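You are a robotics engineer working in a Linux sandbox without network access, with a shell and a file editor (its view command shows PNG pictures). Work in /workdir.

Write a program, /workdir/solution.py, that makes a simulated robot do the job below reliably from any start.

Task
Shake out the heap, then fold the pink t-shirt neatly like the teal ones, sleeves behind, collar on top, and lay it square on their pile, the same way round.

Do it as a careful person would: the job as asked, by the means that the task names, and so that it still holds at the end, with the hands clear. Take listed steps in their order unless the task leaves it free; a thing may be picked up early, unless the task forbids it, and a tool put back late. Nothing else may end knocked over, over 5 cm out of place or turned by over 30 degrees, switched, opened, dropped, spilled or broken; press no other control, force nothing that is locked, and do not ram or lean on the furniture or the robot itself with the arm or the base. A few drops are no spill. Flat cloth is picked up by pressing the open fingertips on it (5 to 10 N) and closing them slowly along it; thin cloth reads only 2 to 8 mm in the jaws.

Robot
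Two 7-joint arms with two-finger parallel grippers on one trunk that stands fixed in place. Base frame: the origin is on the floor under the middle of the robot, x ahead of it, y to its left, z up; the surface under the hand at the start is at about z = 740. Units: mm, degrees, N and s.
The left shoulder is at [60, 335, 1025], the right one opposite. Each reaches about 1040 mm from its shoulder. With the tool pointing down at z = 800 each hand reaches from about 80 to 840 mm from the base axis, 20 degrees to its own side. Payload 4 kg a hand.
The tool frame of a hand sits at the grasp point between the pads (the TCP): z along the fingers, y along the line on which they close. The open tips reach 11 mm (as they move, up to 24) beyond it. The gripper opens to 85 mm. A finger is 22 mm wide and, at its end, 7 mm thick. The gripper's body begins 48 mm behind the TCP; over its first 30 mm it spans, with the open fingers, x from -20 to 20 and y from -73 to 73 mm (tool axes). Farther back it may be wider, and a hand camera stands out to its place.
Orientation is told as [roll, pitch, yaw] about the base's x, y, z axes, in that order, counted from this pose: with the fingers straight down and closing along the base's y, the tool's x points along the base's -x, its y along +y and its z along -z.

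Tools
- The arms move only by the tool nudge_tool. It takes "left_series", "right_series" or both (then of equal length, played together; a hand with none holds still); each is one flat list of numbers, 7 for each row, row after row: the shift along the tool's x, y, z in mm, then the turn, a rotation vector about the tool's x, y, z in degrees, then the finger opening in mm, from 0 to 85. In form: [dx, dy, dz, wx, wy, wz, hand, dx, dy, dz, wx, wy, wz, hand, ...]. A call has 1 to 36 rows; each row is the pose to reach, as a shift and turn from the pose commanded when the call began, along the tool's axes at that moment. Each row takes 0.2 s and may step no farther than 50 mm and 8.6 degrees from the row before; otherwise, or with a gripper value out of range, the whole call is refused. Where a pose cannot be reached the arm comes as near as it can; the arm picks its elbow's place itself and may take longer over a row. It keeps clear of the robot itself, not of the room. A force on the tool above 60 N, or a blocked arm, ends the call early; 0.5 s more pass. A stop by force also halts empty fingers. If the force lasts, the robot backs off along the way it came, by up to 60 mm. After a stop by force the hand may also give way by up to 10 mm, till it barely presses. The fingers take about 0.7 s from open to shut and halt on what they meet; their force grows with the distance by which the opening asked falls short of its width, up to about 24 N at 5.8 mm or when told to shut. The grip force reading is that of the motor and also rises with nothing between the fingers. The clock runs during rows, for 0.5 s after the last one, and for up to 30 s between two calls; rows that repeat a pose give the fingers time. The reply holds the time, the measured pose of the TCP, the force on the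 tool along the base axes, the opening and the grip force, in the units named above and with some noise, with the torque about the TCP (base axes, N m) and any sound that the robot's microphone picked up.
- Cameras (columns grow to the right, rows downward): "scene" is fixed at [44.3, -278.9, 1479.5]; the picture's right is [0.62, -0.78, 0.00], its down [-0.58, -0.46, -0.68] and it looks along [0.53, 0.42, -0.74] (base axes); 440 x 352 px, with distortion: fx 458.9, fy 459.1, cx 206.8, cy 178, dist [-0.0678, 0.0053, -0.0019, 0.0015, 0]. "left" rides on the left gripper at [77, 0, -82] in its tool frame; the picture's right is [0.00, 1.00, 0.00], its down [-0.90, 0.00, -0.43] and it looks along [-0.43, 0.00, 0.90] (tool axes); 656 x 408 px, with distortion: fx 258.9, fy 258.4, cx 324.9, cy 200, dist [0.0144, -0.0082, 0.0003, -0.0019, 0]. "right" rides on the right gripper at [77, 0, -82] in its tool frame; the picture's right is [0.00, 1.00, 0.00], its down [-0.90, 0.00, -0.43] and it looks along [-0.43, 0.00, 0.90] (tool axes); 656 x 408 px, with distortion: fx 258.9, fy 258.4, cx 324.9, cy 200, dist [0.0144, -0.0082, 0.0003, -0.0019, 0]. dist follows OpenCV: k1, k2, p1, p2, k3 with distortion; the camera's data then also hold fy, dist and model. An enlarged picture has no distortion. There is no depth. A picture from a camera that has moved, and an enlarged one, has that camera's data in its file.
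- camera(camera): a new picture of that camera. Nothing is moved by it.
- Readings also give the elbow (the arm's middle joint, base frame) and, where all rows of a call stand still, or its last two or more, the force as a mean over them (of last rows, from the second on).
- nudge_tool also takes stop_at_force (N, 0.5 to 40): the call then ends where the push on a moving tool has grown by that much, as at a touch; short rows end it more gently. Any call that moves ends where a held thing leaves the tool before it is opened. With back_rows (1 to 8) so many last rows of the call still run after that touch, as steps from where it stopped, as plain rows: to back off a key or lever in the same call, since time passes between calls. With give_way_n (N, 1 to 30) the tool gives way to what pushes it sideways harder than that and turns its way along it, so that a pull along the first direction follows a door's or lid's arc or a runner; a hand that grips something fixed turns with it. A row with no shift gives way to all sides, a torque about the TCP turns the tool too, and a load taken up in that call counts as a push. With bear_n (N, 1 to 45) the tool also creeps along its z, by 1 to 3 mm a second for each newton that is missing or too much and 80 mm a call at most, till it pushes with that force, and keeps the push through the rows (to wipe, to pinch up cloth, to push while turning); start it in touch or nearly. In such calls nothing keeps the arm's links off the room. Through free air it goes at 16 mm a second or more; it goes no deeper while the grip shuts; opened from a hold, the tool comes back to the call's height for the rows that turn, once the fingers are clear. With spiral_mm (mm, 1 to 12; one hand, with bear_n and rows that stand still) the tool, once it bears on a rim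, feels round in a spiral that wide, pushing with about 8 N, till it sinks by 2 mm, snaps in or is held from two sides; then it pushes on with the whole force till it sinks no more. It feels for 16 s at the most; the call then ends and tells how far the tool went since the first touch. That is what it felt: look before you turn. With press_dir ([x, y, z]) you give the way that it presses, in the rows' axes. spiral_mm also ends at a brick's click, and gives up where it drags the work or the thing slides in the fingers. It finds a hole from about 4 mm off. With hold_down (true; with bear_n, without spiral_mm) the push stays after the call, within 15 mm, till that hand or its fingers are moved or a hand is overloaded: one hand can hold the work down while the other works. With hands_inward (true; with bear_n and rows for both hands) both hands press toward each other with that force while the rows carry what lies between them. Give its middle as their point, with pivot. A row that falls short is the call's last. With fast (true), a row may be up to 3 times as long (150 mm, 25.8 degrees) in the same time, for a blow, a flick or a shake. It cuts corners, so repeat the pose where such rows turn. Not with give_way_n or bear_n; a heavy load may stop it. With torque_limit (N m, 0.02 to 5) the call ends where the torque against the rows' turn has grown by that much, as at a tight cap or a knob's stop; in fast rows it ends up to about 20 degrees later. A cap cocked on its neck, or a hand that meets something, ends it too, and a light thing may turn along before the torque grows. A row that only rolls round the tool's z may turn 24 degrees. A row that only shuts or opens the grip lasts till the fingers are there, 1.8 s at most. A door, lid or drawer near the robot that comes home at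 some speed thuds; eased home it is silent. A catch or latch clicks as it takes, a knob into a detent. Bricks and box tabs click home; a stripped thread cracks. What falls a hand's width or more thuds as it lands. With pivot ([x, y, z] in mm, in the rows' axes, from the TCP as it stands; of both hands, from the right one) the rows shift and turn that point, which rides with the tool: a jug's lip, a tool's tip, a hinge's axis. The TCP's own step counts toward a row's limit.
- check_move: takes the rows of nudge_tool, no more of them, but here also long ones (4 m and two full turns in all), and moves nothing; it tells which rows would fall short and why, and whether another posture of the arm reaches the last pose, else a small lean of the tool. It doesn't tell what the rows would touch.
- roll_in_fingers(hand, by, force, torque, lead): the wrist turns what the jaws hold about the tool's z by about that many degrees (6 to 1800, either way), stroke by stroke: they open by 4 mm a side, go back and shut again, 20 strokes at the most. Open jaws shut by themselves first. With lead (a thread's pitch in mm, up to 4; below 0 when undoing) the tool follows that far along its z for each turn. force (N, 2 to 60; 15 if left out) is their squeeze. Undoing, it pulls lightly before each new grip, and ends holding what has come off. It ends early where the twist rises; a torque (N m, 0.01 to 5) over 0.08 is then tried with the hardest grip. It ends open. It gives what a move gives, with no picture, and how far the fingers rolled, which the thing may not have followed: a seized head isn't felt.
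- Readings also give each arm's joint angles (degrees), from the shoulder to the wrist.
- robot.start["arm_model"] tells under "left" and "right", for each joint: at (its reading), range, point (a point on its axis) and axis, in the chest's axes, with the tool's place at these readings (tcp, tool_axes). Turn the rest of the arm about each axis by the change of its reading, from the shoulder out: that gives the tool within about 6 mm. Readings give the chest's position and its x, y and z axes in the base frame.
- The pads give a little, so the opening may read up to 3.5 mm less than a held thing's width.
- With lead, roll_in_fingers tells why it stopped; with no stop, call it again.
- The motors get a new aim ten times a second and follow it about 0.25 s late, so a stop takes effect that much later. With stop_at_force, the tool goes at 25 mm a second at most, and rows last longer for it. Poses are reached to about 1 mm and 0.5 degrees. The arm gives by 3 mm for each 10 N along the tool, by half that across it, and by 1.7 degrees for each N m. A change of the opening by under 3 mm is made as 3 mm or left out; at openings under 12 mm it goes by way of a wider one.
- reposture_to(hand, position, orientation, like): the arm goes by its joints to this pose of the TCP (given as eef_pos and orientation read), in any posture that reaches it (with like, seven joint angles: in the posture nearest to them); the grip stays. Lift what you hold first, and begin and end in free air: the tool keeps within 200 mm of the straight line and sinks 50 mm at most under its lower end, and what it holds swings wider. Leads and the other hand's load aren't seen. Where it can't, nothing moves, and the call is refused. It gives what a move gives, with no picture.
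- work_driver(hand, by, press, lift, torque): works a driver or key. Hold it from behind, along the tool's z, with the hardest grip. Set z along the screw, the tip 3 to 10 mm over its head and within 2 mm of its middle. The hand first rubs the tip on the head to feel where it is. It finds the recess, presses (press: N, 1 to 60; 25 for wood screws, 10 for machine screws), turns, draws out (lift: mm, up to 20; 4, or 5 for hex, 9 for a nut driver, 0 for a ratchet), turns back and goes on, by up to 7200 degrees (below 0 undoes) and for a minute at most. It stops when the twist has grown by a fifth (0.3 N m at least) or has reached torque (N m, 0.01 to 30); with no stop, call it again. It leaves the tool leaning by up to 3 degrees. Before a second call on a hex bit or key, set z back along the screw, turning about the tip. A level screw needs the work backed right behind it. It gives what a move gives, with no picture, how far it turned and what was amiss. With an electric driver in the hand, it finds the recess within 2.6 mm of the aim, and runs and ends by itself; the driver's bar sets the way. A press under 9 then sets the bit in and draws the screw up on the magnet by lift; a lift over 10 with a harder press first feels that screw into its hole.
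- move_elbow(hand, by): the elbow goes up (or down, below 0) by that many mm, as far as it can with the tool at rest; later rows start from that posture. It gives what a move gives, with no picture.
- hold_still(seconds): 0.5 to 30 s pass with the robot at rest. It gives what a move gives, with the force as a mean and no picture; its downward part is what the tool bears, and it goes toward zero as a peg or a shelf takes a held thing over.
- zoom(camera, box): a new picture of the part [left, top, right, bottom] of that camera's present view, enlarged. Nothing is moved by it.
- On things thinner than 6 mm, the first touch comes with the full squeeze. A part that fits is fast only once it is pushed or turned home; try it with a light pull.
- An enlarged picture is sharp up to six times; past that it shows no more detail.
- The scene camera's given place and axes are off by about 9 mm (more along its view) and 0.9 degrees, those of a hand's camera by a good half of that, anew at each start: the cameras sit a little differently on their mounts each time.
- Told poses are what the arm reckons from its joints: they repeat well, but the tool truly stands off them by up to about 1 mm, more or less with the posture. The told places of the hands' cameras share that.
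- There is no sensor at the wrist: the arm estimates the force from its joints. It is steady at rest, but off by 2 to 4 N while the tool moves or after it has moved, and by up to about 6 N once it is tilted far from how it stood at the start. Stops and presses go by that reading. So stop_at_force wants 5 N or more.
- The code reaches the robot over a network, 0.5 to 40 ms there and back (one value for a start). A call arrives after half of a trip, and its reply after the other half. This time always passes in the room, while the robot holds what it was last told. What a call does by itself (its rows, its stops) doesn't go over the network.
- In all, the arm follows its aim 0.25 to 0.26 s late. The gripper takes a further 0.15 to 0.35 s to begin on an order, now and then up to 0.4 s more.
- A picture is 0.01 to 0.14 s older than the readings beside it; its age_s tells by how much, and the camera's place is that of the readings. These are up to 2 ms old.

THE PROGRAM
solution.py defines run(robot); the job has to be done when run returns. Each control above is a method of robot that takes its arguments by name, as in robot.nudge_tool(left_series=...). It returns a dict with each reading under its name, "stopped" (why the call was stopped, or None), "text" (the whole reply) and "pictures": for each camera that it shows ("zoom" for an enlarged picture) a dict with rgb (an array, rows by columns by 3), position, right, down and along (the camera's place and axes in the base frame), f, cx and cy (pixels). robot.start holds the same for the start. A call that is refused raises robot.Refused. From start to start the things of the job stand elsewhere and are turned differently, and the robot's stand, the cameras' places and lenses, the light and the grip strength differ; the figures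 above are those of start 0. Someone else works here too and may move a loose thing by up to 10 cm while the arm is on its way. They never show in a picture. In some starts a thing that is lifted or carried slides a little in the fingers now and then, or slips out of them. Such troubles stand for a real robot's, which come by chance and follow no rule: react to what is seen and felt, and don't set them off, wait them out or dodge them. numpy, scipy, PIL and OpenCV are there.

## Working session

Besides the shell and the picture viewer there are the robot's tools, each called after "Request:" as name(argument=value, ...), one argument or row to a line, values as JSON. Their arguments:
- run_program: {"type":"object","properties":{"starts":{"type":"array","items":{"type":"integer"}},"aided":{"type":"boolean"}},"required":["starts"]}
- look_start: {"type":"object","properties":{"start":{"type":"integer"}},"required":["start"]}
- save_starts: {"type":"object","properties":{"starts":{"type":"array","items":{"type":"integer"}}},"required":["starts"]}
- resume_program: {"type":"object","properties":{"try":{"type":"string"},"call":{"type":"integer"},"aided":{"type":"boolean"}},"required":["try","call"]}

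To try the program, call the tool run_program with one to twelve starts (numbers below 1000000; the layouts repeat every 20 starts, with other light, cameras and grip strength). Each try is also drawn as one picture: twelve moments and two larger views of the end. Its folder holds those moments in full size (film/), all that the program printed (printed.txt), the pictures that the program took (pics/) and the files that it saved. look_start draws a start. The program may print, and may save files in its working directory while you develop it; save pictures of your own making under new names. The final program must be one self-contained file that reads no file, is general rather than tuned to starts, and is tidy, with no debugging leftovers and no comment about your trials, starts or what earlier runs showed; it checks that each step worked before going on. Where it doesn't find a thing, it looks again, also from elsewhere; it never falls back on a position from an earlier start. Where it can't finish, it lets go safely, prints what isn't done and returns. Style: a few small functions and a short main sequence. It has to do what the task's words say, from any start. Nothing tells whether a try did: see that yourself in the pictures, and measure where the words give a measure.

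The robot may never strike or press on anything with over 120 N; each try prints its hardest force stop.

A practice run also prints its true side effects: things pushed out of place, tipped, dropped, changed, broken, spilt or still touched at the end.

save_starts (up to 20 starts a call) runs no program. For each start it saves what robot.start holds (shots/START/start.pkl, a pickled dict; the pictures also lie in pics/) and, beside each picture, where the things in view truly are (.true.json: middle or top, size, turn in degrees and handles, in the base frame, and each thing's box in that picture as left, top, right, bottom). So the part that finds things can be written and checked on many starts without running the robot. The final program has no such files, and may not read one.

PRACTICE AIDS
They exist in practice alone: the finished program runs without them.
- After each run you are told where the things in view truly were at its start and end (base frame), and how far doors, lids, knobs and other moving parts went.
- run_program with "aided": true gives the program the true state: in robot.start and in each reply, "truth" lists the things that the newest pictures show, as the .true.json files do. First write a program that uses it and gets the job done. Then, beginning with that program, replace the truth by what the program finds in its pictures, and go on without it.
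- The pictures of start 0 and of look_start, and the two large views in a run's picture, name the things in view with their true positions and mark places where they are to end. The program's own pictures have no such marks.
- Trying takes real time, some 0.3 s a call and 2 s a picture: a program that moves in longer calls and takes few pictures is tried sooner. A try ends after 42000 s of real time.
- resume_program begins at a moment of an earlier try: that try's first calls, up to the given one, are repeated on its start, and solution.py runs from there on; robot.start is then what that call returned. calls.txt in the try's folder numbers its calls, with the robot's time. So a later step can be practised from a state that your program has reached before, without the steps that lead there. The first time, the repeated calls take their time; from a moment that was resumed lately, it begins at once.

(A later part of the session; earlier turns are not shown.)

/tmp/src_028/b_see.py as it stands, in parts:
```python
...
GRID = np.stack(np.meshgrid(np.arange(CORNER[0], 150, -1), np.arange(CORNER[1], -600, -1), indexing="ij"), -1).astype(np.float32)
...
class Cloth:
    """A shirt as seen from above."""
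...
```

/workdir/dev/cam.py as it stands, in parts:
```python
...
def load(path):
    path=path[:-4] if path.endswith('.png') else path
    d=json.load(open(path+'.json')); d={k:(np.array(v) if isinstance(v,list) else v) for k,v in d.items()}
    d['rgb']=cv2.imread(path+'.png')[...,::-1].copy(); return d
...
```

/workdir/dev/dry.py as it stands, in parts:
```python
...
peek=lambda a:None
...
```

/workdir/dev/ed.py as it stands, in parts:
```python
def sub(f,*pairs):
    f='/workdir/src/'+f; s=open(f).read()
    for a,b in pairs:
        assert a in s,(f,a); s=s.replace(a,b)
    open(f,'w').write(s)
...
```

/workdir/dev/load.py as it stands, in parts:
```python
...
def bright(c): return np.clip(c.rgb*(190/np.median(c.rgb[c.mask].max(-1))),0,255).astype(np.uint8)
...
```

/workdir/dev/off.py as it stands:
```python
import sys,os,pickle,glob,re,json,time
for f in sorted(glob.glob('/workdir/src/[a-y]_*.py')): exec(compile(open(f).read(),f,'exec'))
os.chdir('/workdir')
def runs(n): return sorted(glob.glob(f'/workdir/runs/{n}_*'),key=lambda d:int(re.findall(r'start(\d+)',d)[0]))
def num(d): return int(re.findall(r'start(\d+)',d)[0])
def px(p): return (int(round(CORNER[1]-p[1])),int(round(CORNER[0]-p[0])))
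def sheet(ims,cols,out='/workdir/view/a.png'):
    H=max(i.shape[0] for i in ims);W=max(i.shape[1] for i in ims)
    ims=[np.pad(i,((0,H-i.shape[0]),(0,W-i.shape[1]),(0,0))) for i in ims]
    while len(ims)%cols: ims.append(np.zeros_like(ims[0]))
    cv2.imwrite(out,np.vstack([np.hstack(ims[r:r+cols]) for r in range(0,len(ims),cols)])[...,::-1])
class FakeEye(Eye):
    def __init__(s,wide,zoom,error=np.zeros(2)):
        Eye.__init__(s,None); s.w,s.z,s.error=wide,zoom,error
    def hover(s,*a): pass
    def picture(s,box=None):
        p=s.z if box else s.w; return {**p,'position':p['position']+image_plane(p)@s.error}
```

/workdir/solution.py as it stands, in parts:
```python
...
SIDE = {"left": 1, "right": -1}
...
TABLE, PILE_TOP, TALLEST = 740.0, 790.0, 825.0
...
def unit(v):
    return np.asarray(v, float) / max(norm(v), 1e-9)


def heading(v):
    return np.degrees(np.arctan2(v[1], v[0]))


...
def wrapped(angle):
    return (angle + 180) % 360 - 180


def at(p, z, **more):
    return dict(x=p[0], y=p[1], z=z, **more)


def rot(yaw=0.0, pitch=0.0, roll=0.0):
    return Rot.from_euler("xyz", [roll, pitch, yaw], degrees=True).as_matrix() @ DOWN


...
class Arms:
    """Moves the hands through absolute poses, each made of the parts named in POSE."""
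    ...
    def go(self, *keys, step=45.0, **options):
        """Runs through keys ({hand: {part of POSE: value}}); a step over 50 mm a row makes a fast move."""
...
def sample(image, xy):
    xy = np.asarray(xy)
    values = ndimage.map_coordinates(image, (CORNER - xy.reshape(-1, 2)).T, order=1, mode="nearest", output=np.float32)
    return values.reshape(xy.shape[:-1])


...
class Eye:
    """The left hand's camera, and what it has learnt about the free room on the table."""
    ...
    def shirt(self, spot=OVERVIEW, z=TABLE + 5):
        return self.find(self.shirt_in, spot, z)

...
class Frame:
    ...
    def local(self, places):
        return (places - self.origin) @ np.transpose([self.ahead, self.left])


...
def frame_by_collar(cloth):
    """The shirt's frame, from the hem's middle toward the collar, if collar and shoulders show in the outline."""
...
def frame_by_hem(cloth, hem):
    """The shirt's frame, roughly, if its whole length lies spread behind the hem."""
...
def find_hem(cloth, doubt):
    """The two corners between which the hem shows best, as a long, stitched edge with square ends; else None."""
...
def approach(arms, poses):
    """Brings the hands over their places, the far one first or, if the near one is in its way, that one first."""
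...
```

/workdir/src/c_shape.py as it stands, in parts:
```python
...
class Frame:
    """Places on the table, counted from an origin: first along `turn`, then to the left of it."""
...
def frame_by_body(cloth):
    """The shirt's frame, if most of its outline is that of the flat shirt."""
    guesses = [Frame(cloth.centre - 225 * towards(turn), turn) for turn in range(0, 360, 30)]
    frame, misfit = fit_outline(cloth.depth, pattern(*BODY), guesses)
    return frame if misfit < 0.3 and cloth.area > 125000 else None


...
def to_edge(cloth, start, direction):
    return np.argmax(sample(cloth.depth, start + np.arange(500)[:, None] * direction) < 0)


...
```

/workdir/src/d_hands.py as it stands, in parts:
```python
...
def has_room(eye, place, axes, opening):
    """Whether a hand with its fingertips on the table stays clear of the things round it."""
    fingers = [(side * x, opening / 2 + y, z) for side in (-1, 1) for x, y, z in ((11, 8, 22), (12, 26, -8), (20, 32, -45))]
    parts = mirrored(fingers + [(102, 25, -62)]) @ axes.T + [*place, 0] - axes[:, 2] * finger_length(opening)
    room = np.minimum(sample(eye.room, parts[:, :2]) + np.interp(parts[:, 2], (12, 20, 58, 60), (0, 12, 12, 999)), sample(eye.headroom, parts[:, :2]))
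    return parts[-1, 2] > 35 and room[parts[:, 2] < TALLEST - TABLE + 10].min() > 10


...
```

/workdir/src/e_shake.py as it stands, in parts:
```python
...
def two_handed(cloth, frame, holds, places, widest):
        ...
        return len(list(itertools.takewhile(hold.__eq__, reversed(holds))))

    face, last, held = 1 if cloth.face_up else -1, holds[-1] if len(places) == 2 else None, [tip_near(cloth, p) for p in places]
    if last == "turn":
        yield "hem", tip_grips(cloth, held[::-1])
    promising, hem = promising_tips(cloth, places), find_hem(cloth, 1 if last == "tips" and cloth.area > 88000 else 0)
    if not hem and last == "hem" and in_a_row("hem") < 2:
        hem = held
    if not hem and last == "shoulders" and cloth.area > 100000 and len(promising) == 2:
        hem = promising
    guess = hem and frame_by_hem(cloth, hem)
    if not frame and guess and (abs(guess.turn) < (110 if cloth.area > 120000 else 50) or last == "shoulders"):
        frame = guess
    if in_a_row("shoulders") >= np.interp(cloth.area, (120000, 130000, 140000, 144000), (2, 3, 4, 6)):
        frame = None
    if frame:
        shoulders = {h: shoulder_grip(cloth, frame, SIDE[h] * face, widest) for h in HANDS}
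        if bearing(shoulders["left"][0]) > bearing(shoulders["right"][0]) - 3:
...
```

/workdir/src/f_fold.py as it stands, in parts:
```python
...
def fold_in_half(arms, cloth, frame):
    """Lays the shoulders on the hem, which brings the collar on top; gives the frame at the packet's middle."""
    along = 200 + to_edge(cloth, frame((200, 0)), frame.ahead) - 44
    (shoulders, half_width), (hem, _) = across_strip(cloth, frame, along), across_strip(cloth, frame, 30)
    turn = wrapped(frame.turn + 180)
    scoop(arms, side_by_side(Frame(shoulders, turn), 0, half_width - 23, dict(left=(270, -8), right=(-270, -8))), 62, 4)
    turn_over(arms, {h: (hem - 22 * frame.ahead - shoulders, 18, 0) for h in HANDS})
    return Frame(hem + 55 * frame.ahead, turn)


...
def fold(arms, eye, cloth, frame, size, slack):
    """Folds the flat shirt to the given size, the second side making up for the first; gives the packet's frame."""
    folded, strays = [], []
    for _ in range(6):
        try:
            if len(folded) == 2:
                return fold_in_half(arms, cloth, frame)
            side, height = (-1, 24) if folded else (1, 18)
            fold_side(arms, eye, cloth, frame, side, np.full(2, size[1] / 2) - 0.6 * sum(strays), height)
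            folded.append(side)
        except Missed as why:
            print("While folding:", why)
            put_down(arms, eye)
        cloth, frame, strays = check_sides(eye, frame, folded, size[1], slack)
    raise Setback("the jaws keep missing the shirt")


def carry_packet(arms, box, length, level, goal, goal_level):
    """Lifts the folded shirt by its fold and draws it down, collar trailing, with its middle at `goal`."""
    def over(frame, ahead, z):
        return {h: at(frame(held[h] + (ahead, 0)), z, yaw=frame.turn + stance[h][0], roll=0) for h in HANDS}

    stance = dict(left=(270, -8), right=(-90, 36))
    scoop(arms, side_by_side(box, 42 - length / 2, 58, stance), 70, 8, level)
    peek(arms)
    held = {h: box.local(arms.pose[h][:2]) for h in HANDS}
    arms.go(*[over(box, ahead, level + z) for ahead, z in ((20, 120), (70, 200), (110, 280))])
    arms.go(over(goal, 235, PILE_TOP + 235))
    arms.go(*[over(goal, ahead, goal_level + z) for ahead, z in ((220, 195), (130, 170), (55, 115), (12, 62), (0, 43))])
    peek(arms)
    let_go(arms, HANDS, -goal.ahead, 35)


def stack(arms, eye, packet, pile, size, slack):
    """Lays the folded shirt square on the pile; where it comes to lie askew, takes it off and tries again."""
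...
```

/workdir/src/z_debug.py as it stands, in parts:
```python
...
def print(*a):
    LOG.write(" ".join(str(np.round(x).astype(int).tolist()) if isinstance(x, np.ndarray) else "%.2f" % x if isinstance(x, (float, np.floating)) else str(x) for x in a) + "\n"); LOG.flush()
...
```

```bash
cd /workdir && cp -r src /tmp/src_030 && python3 - <<'E'
exec(open('/workdir/dev/ed.py').read())
sub('d_hands.py',("((11, 8, 22), (12, 26, -8), (20, 32, -45))","((11, -12, 22), (11, 8, 22), (12, 26, -8), (20, 32, -45))"))
sub('f_fold.py',("hem - 22 * frame.ahead - shoulders","hem - 31 * frame.ahead - shoulders"),
 ("np.full(2, size[1] / 2) - 0.6 * sum(strays)","size[1] / 2 - np.array([0, 4]) - 0.6 * sum(strays)"),
 ("((220, 195), (130, 170), (55, 115), (12, 62), (0, 43))","((212, 195), (122, 170), (47, 115), (4, 62), (-8, 43))"),("over(goal, 235,","over(goal, 227,"))
sub('e_shake.py',('''    if not hem and last == "shoulders" and cloth.area > 100000 and len(promising) == 2:
''','''    if last == "shoulders" and cloth.area > 100000 and len(promising) == 2 and not (hem and hem[0][0][0] > cloth.centre[0]):
'''))
E
grep -n -B3 "^LOOK 12 " runs/030_start1/log.txt | cut -c1-150; grep -n -B3 "^LOOK 12 " runs/030_start12/log.txt | cut -c1-150;  grep -B2 "^LOOK 8 " runs/030_start13/log.txt | cut -c1-150; sed -n 186,196p runs/030_start1/calls.txt | cut -c1-150; python3 -c "
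import pickle
for s in (1,12,13): print(pickle.load(open(f'/workdir/runs/030_start{s}/look5.pkl','rb'))['error'])"; cat dev/mk.sh; ls src dev
```

```text
204-  #189 rep t491+7.3 real4  r[470, -290, 1040] w23.5 F[-1, -2, 0] e-327 q7=-5
205-  #190 rep t495+4.4 real3  l[359, -1, 1245] w24.0 F[0, 0, -2] e265 q7=-57
206-  #191 nud t496+1.5 real1  l[359, -1, 1245] w85.1 F[-1, 0, -2] e265 q7=-57
207:LOOK 12 area 128 motif 0 open 0.82 [[706, 89, 742], [733, -162, 742], [478, -308, 741], [462, -44, 753], [327, -134, 742]] [[317, -44], [429, -304
207-  #192 rep t502+5.2 real3  r[471, -290, 1039] w24.1 F[-1, 1, -2] e-326 q7=-5
208-  #193 rep t507+4.2 real2  l[360, -1, 1245] w24.4 F[3, 1, 1] e263 q7=-57
209-  #194 nud t509+2.3 real1  l[359, 0, 1245] w85.1 F[3, 2, 1] e266 q7=-57
210:LOOK 12 area 134 motif 0 open 0.87 [[686, 105, 750], [740, -207, 748], [431, -300, 741], [394, 56, 741], [375, -95, 760]] [[324, 43], [400, -289],
  #110 rep t269+4.3 real3  l[359, 0, 1245] w24.0 F[0, 0, 0] e267 q7=-57
  #111 nud t271+1.5 real1  l[360, 0, 1245] w85.1 F[0, 0, 0] e267 q7=-57
LOOK 8 area 116 motif 0 open 0.76 [[713, 76, 750], [719, -153, 747], [490, -183, 743], [422, 77, 741], [365, -63, 746]] [[362, 104], [375, -181], [717
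186 475.9 s nudge_tool
187 477.5 s nudge_tool
188 483.3 s reposture_to
189 490.6 s reposture_to
190 495.0 s reposture_to
191 496.5 s nudge_tool
192 496.5 s camera
193 497.3 s zoom
194 502.7 s reposture_to
195 508.4 s reposture_to
196 512.1 s reposture_to
[ 1.5010241  -2.50810001]
[4.51368466 1.50028208]
[-0.01084924 -4.01321268]
cd /workdir; cat src/[a-z]_*.py > solution.py; python3 -m py_compile solution.py
dev:
act.py
base.py
cam.py
cr.py
cs.py
d018.pkl
d026.pkl
d1.py
d2.py
dry.py
ed.py
fl.py
folds.py
hem.py
k2.py
k3.py
kin.py
lay.py
layouts.py
lg.sh
load.py
looks.py
m.py
mk.sh
mont.py
nh.py
o.py
off.py
pk.py
pol.py
see.py
seq.py
sh.py
show.py
sides.py
sl.py
st.py
st.sh
stack.py
t1.py
tr.py
vis.py

src:
a_arms.py
b_see.py
c_shape.py
d_hands.py
e_shake.py
f_fold.py
g_main.py
z_debug.py
```

```bash
cd /workdir && cat > /tmp/exp.py <<'E'


def brush(arms, eye, hand, start, end, lean=25, height=6):
    way = unit(end - start)
    yaw = 140 * SIDE[hand] + wrapped(2 * (heading(way) + 90 - 140 * SIDE[hand])) / 2
    roll = lean * np.sign(rot(yaw)[:2, 1] @ way)
    axes = rot(yaw, 0, roll)
    if axes[:2, 2] @ way < 0:
        roll = -roll; axes = rot(yaw, 0, roll)
    tip = 24 * axes[:, 2]
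    z = TABLE + height + 3 - tip[2]
    approach(arms, {hand: at(start - tip[:2], 0, yaw=yaw, pitch=0, roll=roll)})
    arms.go({hand: dict(z=z + 40, grip=3)}, step=100)
    arms.go({hand: dict(z=z)}, {hand: at(start * 0.3 + end * 0.7 - tip[:2], z)}, {hand: at(end - tip[:2], z + 14)}, step=25)
    peek(arms)
    arms.go({hand: dict(z=880)})


def _run(robot):
    arms = Arms(robot); eye = Eye(arms); eye.error = np.array([1.5, -2.5])
    cloth = eye.shirt()
    frame = frame_by_collar(cloth) or frame_by_hem(cloth, find_hem(cloth, 1))
    print("NOTE", frame.origin, frame.turn)
    brush(arms, eye, "left", frame((335, -10)), frame((320, -215)))
    cloth = eye.shirt()
E
sh dev/mk.sh && cat /tmp/exp.py >> solution.py && cat dev/dry.py | head -60; python3 - <<'E'
import sys; sys.argv=['x']
exec(open('/workdir/dev/load.py').read())
c=load('/workdir/runs/030_start1',12); f=frame_by_collar(c); h=find_hem(c,1); g=frame_by_hem(c,h); print(f and (f.origin,f.turn), g.origin,g.turn, c.truth['own_corners'], (f or g).local(np.array(c.truth['own_corners'])[:,:2]).round(), (f or g)((320,-215)), sample(c.eye.room,(f or g)([(320,-215)])))
E
```

```text
exec(open('/workdir/dev/load.py').read())
class Dry:
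    class Refused(Exception): pass
    def __init__(s,files,verbose=False):
        s.start=pickle.load(open('/workdir/shots/0/start.pkl','rb')); s.r={k:v for k,v in s.start.items() if k!='pictures'}; s.files=list(files); s.L=pickle.load(open(s.files[0],'rb')); s.v=verbose; s.truth=s.L['truth']; s.worst={}
    def reply(s): return {**s.r,'stopped':None,'text':''}
    def check(s,h,p,R):
        Q=elbow_up(h,p,R); n=norm(from_shoulder(h,p)-WRIST*R[:,2])
        if abs(Q[6])>163 or abs(Q[5])>108 or not 290<n<712: print('   !!',h,p.round(),'n',int(n),np.round(Q).astype(int))
    def set(s,h,p,R):
        s.r[h+'_eef_pos']=list(p); s.r[h+'_orientation']=list(Rot.from_matrix(R@DOWN).as_euler('xyz',degrees=True))
    def reposture_to(s,hand,position,orientation,like):
        R=rot(*orientation[::-1]); s.set(hand,position,R); s.check(hand,np.array(position),R); return s.reply()
    def nudge_tool(s,fast=False,stop_at_force=None,**k):
        for h in HANDS:
            if h+'_series' not in k: continue
            rows=np.array(k[h+'_series']).reshape(-1,7); assert len(rows)<=36
            if stop_at_force: rows=np.array([rows[0]*[.2,.2,.2,0,0,0,1]])
            p0,R0=np.array(s.r[h+'_eef_pos']),rot(*s.r[h+'_orientation'][::-1]); pp,RR=p0,R0
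            for r in rows:
                p,R=p0+R0@r[:3],R0@Rot.from_rotvec(r[3:6],degrees=True).as_matrix()
                assert norm(p-pp)<=(150 if fast else 50) and angle_between(R,RR)<=(25.8 if fast else 8.6),(p,pp); pp,RR=p,R; s.check(h,p,R)
            s.set(h,p,R); s.r[h+'_gripper_width']=max(3,rows[-1][6])
            if s.v: print('  ',h,len(rows),p.round(),np.round(s.r[h+'_orientation']))
        return {**s.reply(),'stopped':'force'} if stop_at_force else s.reply()
    def hold_still(s,**k): return s.reply()
    def camera(s,camera):
        if s.files: s.L=pickle.load(open(s.files.pop(0),'rb'))
        return {'pictures':{'left':s.L['wide']}}
    def zoom(s,camera,box): return {'pictures':{'zoom':s.L['zoom']}}
Eye.calibrate=lambda s:None
def _find(s,pick,spot,z):
    wide,tone=s.survey(spot); rgb=from_above(s.picture([0,0,1,1]),z); masks=colours(rgb,tone)[0]; return Cloth(rgb,pick(masks),masks)
Eye.find=_find
peek=lambda a:None
glance=lambda a:None
(array([740.25837691, -54.90846044]), np.float64(-168.7391597518736)) [738.47157025 -46.84911846] -168.60251702628142 [[706.0, 89.0, 742.0], [733.0, -162.0, 742.0], [478.0, -308.0, 741.0], [462.0, -44.0, 753.0]] [[   5. -148.]
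 [  28.  104.]
 [ 307.  197.]
 [ 271.  -65.]] [384.43458977  93.4641533 ] [42.015217]
```

Request:
resume_program(
  try="030_start1",
  call=191,
  aided=true,
)

```text
start 1: the program ran to its end; ended at 503 s after 6 calls; force stops 0; side effects: none; picture: runs/031_start1/film.png
truly, at the start (base frame, mm): pink t-shirt middle [440.0, -101.0, 768.0], its own corners (two of the hem, then the upper outer ends) [[450.0, -165.0, 742.0], [517.0, -103.0, 742.0], [530.0, -64.0, 741.0], [384.0, -175.0, 741.0]], the middle of its top edge [418.0, -1.0, 742.0], 21% lying open; folded teal t-shirt middle [417.0, 257.0, 779.0], turned -84.0 degrees; folded teal t-shirt middle [429.0, 265.0, 758.0], turned -87.0 degrees; ironing pad middle [421.0, 262.0, 744.0], turned -86.0 degrees; washing tub middle [674.0, -431.0, 780.0], turned 176.0 degrees
truly, at the end (base frame, mm): pink t-shirt middle [516.0, -102.0, 745.0], its own corners (two of the hem, then the upper outer ends) [[706.0, 89.0, 742.0], [733.0, -162.0, 742.0], [478.0, -308.0, 741.0], [462.0, -44.0, 753.0]], the middle of its top edge [327.0, -134.0, 742.0], 82% lying open; washing tub middle [674.0, -431.0, 780.0], turned 176.0 degrees; folded teal t-shirt middle [417.0, 257.0, 779.0], turned -84.0 degrees; folded teal t-shirt middle [429.0, 265.0, 758.0], turned -87.0 degrees; ironing pad middle [421.0, 262.0, 744.0], turned -86.0 degrees
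```

```bash
cd /workdir; cat runs/031_start1/log.txt | cut -c1-220
```

```text
  #1 rep t497+0.7 real0  l[360, -1, 1245] w85.1 F[0, 0, -2] e265 q7=-57
  #2 nud t498+0.8 real0  l[360, -1, 1245] w85.1 F[-1, 0, -2] e265 q7=-57
LOOK 1 area 128 motif 0 open 0.82 [[706, 89, 742], [733, -162, 742], [478, -308, 741], [462, -44, 753], [327, -134, 742]] [[317, -44], [429, -304], [755, -176], [706, 89]] 767.00
NOTE [740, -54] -168.55
  #5 rep t502+3.9 real2  l[411, -121, 930] w85.1 F[2, 0, 1] e42 q7=-65
  #6 nud t503+1.2 real1  left hand out of reach, approached as far as the arm can: row 1 (row 1: the arm would meet the other arm; short by 22.0 mm and 2.0 degrees) l[411, -121, 893] w44.4 F[1, -1, 2] e30 q7=-65
Traceback (most recent call last):
  File "solution.py", line 1166, in run
    _run(Spy(robot))
    ~~~~^^^^^^^^^^^^
  File "solution.py", line 1194, in _run
    brush(arms, eye, "left", frame((335, -10)), frame((320, -215)))
    ~~~~~^^^^^^^^^^^^^^^^^^^^^^^^^^^^^^^^^^^^^^^^^^^^^^^^^^^^^^^^^^
  File "solution.py", line 1183, in brush
    arms.go({hand: dict(z=z + 40, grip=3)}, step=100)
    ~~~~~~~^^^^^^^^^^^^^^^^^^^^^^^^^^^^^^^^^^^^^^^^^^
  File "solution.py", line 193, in go
    raise Setback(stopped) if stopped else NoRoom("a hand did not arrive")
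<run_path>.NoRoom: a hand did not arrive
```

```bash
cd /workdir && sed -i 's/brush(arms, eye, "left"/brush(arms, eye, "right"/' /tmp/exp.py && sh dev/mk.sh && cat /tmp/exp.py >> solution.py
```

```text
(no output)
```

Request:
resume_program(
  try="030_start1",
  call=191,
  aided=true,
)

```text
start 1: the program ran to its end; ended at 520 s after 17 calls; force stops 0; side effects: none; picture: runs/032_start1/film.png
truly, at the start (base frame, mm): pink t-shirt middle [440.0, -101.0, 768.0], its own corners (two of the hem, then the upper outer ends) [[450.0, -165.0, 742.0], [517.0, -103.0, 742.0], [530.0, -64.0, 741.0], [384.0, -175.0, 741.0]], the middle of its top edge [418.0, -1.0, 742.0], 21% lying open; folded teal t-shirt middle [417.0, 257.0, 779.0], turned -84.0 degrees; folded teal t-shirt middle [429.0, 265.0, 758.0], turned -87.0 degrees; ironing pad middle [421.0, 262.0, 744.0], turned -86.0 degrees; washing tub middle [674.0, -431.0, 780.0], turned 176.0 degrees
truly, at the end (base frame, mm): pink t-shirt middle [514.0, -90.0, 745.0], its own corners (two of the hem, then the upper outer ends) [[706.0, 89.0, 742.0], [732.0, -162.0, 742.0], [471.0, -312.0, 741.0], [383.0, 133.0, 753.0]], the middle of its top edge [325.0, -119.0, 743.0], 90% lying open; washing tub middle [674.0, -431.0, 780.0], turned 176.0 degrees
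```

```bash
cd /workdir; cat runs/032_start1/log.txt | cut -c1-200; cat > dev/ex.py <<'E'
import sys,glob,cv2,numpy as np,re
d=glob.glob(f'/workdir/runs/{sys.argv[1]}_*')[0]; key=lambda f:int(re.findall(r'\d+',f)[-1])
ims=[cv2.resize(cv2.imread(f)[120:660,340:940],(400,360),interpolation=cv2.INTER_AREA) for f in sorted(glob.glob(d+'/look*.png'),key=key)]
ims+=[cv2.resize(cv2.imread(f)[:,360*int(sys.argv[2]):][:,:360],(400,360)) for f in sorted(glob.glob(d+'/peek*.png'),key=key)] if len(sys.argv)>2 else []
while len(ims)%4 and len(ims)>4: ims.append(np.zeros_like(ims[0]))
cv2.imwrite('/workdir/view/a.png',np.vstack([np.hstack(ims[i:i+4]) for i in range(0,len(ims),4)]))
E
python3 dev/ex.py 032 1
```

```text
  #1 rep t497+0.7 real0  l[360, -1, 1245] w85.1 F[-1, 0, -2] e265 q7=-57
  #2 nud t498+0.7 real0  l[360, -1, 1245] w85.1 F[0, 0, -2] e265 q7=-57
LOOK 1 area 128 motif 0 open 0.82 [[706, 89, 742], [733, -162, 742], [478, -308, 741], [462, -44, 753], [327, -134, 742]] [[317, -44], [429, -304], [755, -176], [706, 89]] 767.00
NOTE [740, -54] -168.66
  #5 rep t503+5.5 real3  l[470, 430, 1040] w85.1 F[1, 0, 0] e362 q7=13
  #6 rep t506+2.4 real1  r[411, -121, 930] w23.5 F[-1, -1, -1] e-310 q7=16
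  #7 nud t507+0.9 real1  r[411, -121, 811] w3.5 F[-1, 0, -1] e-306 q7=34
  #8 nud t509+2.7 real12  r[385, 84, 785] w3.5 F[0, -1, -2] e-165 q7=10
  #11 nud t511+1.2 real5  r[385, 83, 880] w3.5 F[0, 0, -2] e-187 q7=-2
  #12 nud t511+0.7 real2  r[386, 67, 961] w3.5 F[0, 0, -2] e-216 q7=-8
  #13 rep t514+2.6 real2  r[470, -290, 1041] w3.5 F[0, 1, -2] e-325 q7=-4
  #14 rep t518+4.4 real3  l[359, 0, 1245] w85.1 F[1, 1, -2] e266 q7=-57
  #15 nud t519+0.7 real0  l[359, 0, 1245] w85.1 F[1, 1, -2] e266 q7=-57
LOOK 2 area 140 motif 0 open 0.90 [[706, 89, 742], [732, -162, 742], [471, -312, 741], [383, 133, 753], [325, -119, 743]] [[368, 114], [423, -300], [755, -176], [706, 89]] 765.00
```

View /workdir/view/a.png

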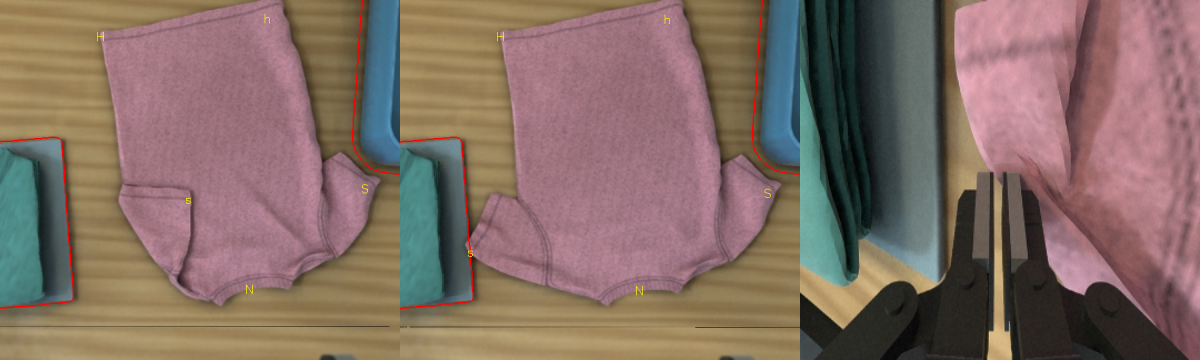

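```bash
cd /workdir && grep -B1 "^LOOK 11 " runs/030_start12/log.txt | cut -c1-150; python3 - <<'E'
import sys; sys.argv=['x']
exec(open('/workdir/dev/load.py').read())
c=load('/workdir/runs/030_start12',11); f=frame_by_collar(c); h=find_hem(c,1); g=frame_by_hem(c,h); print(f and (f.origin,f.turn), g and (g.origin,g.turn), (f or g).local(np.array(c.truth['own_corners']+[c.truth['neck']])[:,:2]).round())
s=open('/tmp/exp.py').read(); s=s[:s.index('def _run')]+'''def _run(robot):
    arms = Arms(robot); eye = Eye(arms); eye.error = np.array([4.5, 1.5])
    cloth = eye.shirt()
    frame = frame_by_hem(cloth, find_hem(cloth, 1))
    print("NOTE", frame.origin, frame.turn)
    for a, b in (((300, 0), (450, 0)), ((335, -10), (320, -215)), ((335, 10), (320, 215))):
        brush(arms, eye, "right", frame(a), frame(b))
        cloth = eye.shirt()
'''
open('/tmp/exp.py','w').write(s)
E
sh dev/mk.sh && cat /tmp/exp.py >> solution.py
```

```text
  #176 nud t462+1.7 real1  l[359, -1, 1245] w85.1 F[2, 0, 0] e265 q7=-57
LOOK 11 area 115 motif 0 open 0.74 [[701, 50, 742], [746, -193, 742], [448, -261, 746], [417, 5, 741], [410, -100, 754]] [[337, 23], [397, -264], [746
None (array([730.14904225, -53.76366454]), np.float64(-171.54275644267832)) [[  14. -107.]
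 [   5.  140.]
 [ 310.  163.]
 [ 301. -104.]
 [ 323.   -1.]]
```

Request:
resume_program(
  try="030_start12",
  call=176,
  aided=true,
)

```text
start 12: the program ran to its end; ended at 532 s after 43 calls; force stops 0; side effects: none; picture: runs/033_start12/film.png
truly, at the start (base frame, mm): pink t-shirt middle [500.0, -94.0, 768.0], its own corners (two of the hem, then the upper outer ends) [[563.0, -113.0, 742.0], [535.0, -26.0, 742.0], [506.0, 2.0, 741.0], [542.0, -177.0, 741.0]], the middle of its top edge [401.0, -71.0, 742.0], 20% lying open; folded teal t-shirt middle [484.0, 264.0, 779.0], turned -79.0 degrees; folded teal t-shirt middle [495.0, 276.0, 758.0], turned -82.0 degrees; ironing pad middle [488.0, 270.0, 744.0], turned -81.0 degrees
truly, at the end (base frame, mm): pink t-shirt middle [480.0, -112.0, 746.0], its own corners (two of the hem, then the upper outer ends) [[667.0, 26.0, 742.0], [719.0, -210.0, 743.0], [412.0, -342.0, 744.0], [397.0, 12.0, 741.0]], the middle of its top edge [306.0, -148.0, 746.0], 83% lying open; washing tub middle [741.0, -437.0, 780.0], turned 170.0 degrees
```

```bash
cd /workdir; grep -v " rep " runs/033_start12/log.txt | cut -c1-160; python3 dev/ex.py 033 1
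```

```text
  #2 nud t463+0.7 real0  l[359, -1, 1245] w85.1 F[3, 0, 0] e264 q7=-57
LOOK 1 area 115 motif 0 open 0.74 [[701, 50, 742], [746, -193, 742], [448, -261, 746], [417, 5, 741], [410, -100, 754]] [[337, 23], [397, -264], [746, -193], [7
NOTE [730, -54] -171.55
  #7 nud t474+0.9 real1  r[444, -97, 811] w2.2 F[0, -1, 0] e-198 q7=74
  #8 nud t477+2.4 real12  r[294, -119, 784] w2.2 F[2, -1, 0] e-199 q7=72
  #11 nud t478+1.4 real2  r[295, -120, 881] w2.2 F[0, 1, -4] e-234 q7=69
  #12 nud t479+0.9 real1  r[295, -119, 960] w2.2 F[1, 0, -2] e-254 q7=68
  #15 nud t489+0.7 real0  l[359, 0, 1245] w85.1 F[2, 1, 0] e266 q7=-57
LOOK 2 area 124 motif 0 open 0.80 [[701, 50, 742], [746, -193, 742], [450, -263, 746], [417, 5, 741], [327, -111, 747]] [[335, 32], [400, -271], [746, -193], [7
  #20 nud t498+1.0 real1  r[398, -104, 811] w2.2 F[2, -1, 1] e-302 q7=31
  #21 nud t500+2.7 real13  r[383, 102, 785] w2.2 F[1, -1, 0] e-149 q7=7
  #24 nud t502+1.3 real6  r[383, 101, 880] w2.2 F[0, 0, 0] e-172 q7=-5
  #25 nud t502+0.9 real1  r[383, 75, 961] w2.2 F[0, 1, -2] e-211 q7=-12
  #28 nud t510+0.7 real0  l[359, 0, 1245] w85.1 F[2, 1, 1] e267 q7=-57
LOOK 3 area 125 motif 0 open 0.81 [[703, 52, 742], [686, -190, 745], [369, -221, 744], [416, 73, 741], [301, 23, 752]] [[356, -217], [686, -190], [710, 80], [35
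  #33 nud t519+0.9 real1  r[399, -103, 811] w2.2 F[0, 0, -2] e-120 q7=-52
  #34 nud t522+2.8 real13  r[443, -305, 785] w2.2 F[1, 1, -3] e-202 q7=-41
  #37 nud t523+1.4 real1  r[443, -304, 880] w2.2 F[-1, 1, -3] e-248 q7=-31
  #38 nud t524+0.7 real1  r[444, -304, 960] w2.2 F[0, -1, -3] e-270 q7=-23
  #41 nud t531+0.7 real0  l[359, 0, 1245] w85.1 F[4, 1, 0] e264 q7=-57
LOOK 4 area 128 motif 0 open 0.83 [[667, 26, 742], [719, -210, 743], [412, -342, 744], [397, 12, 741], [306, -148, 746]] [[314, 20], [417, -354], [719, -210], [
```

View /workdir/view/a.png

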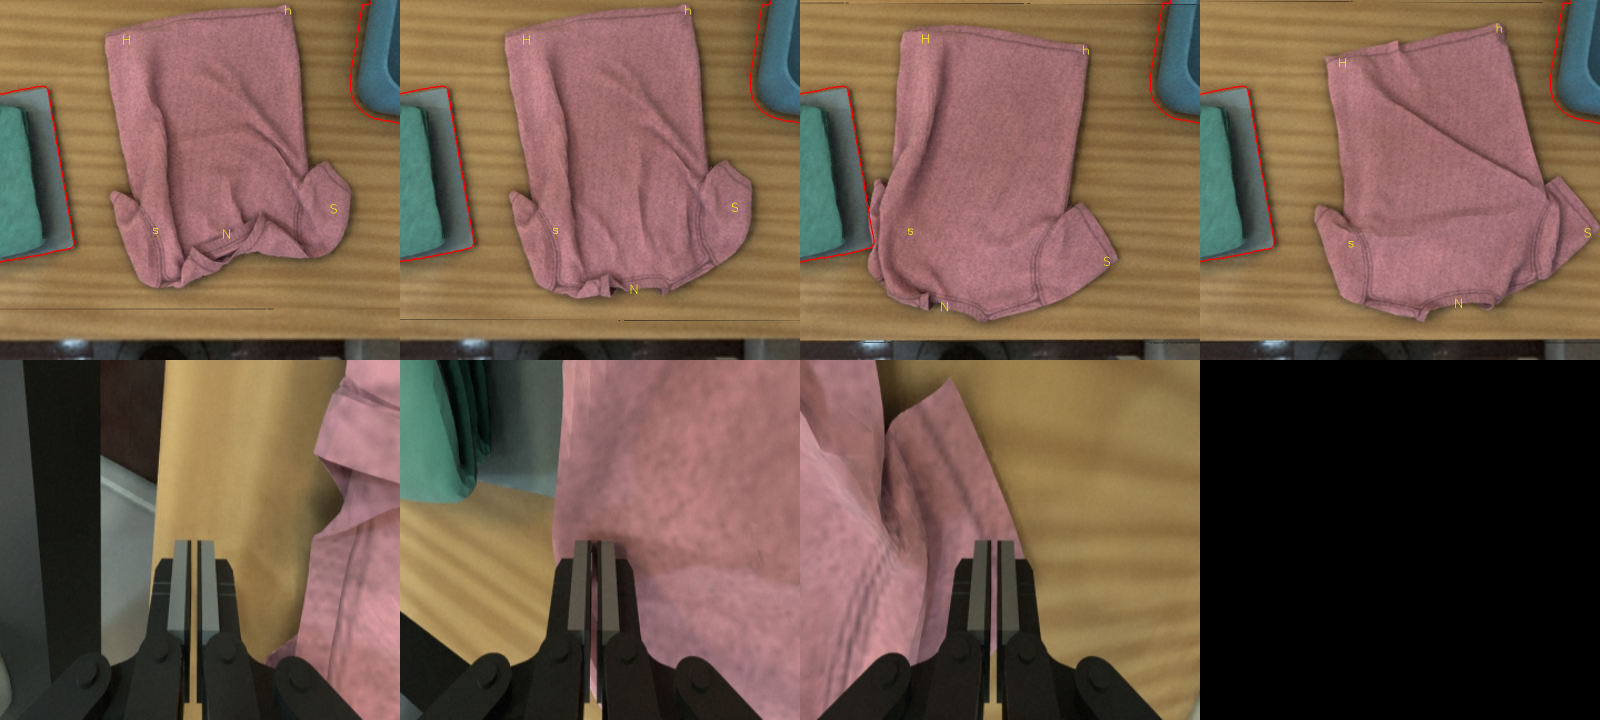

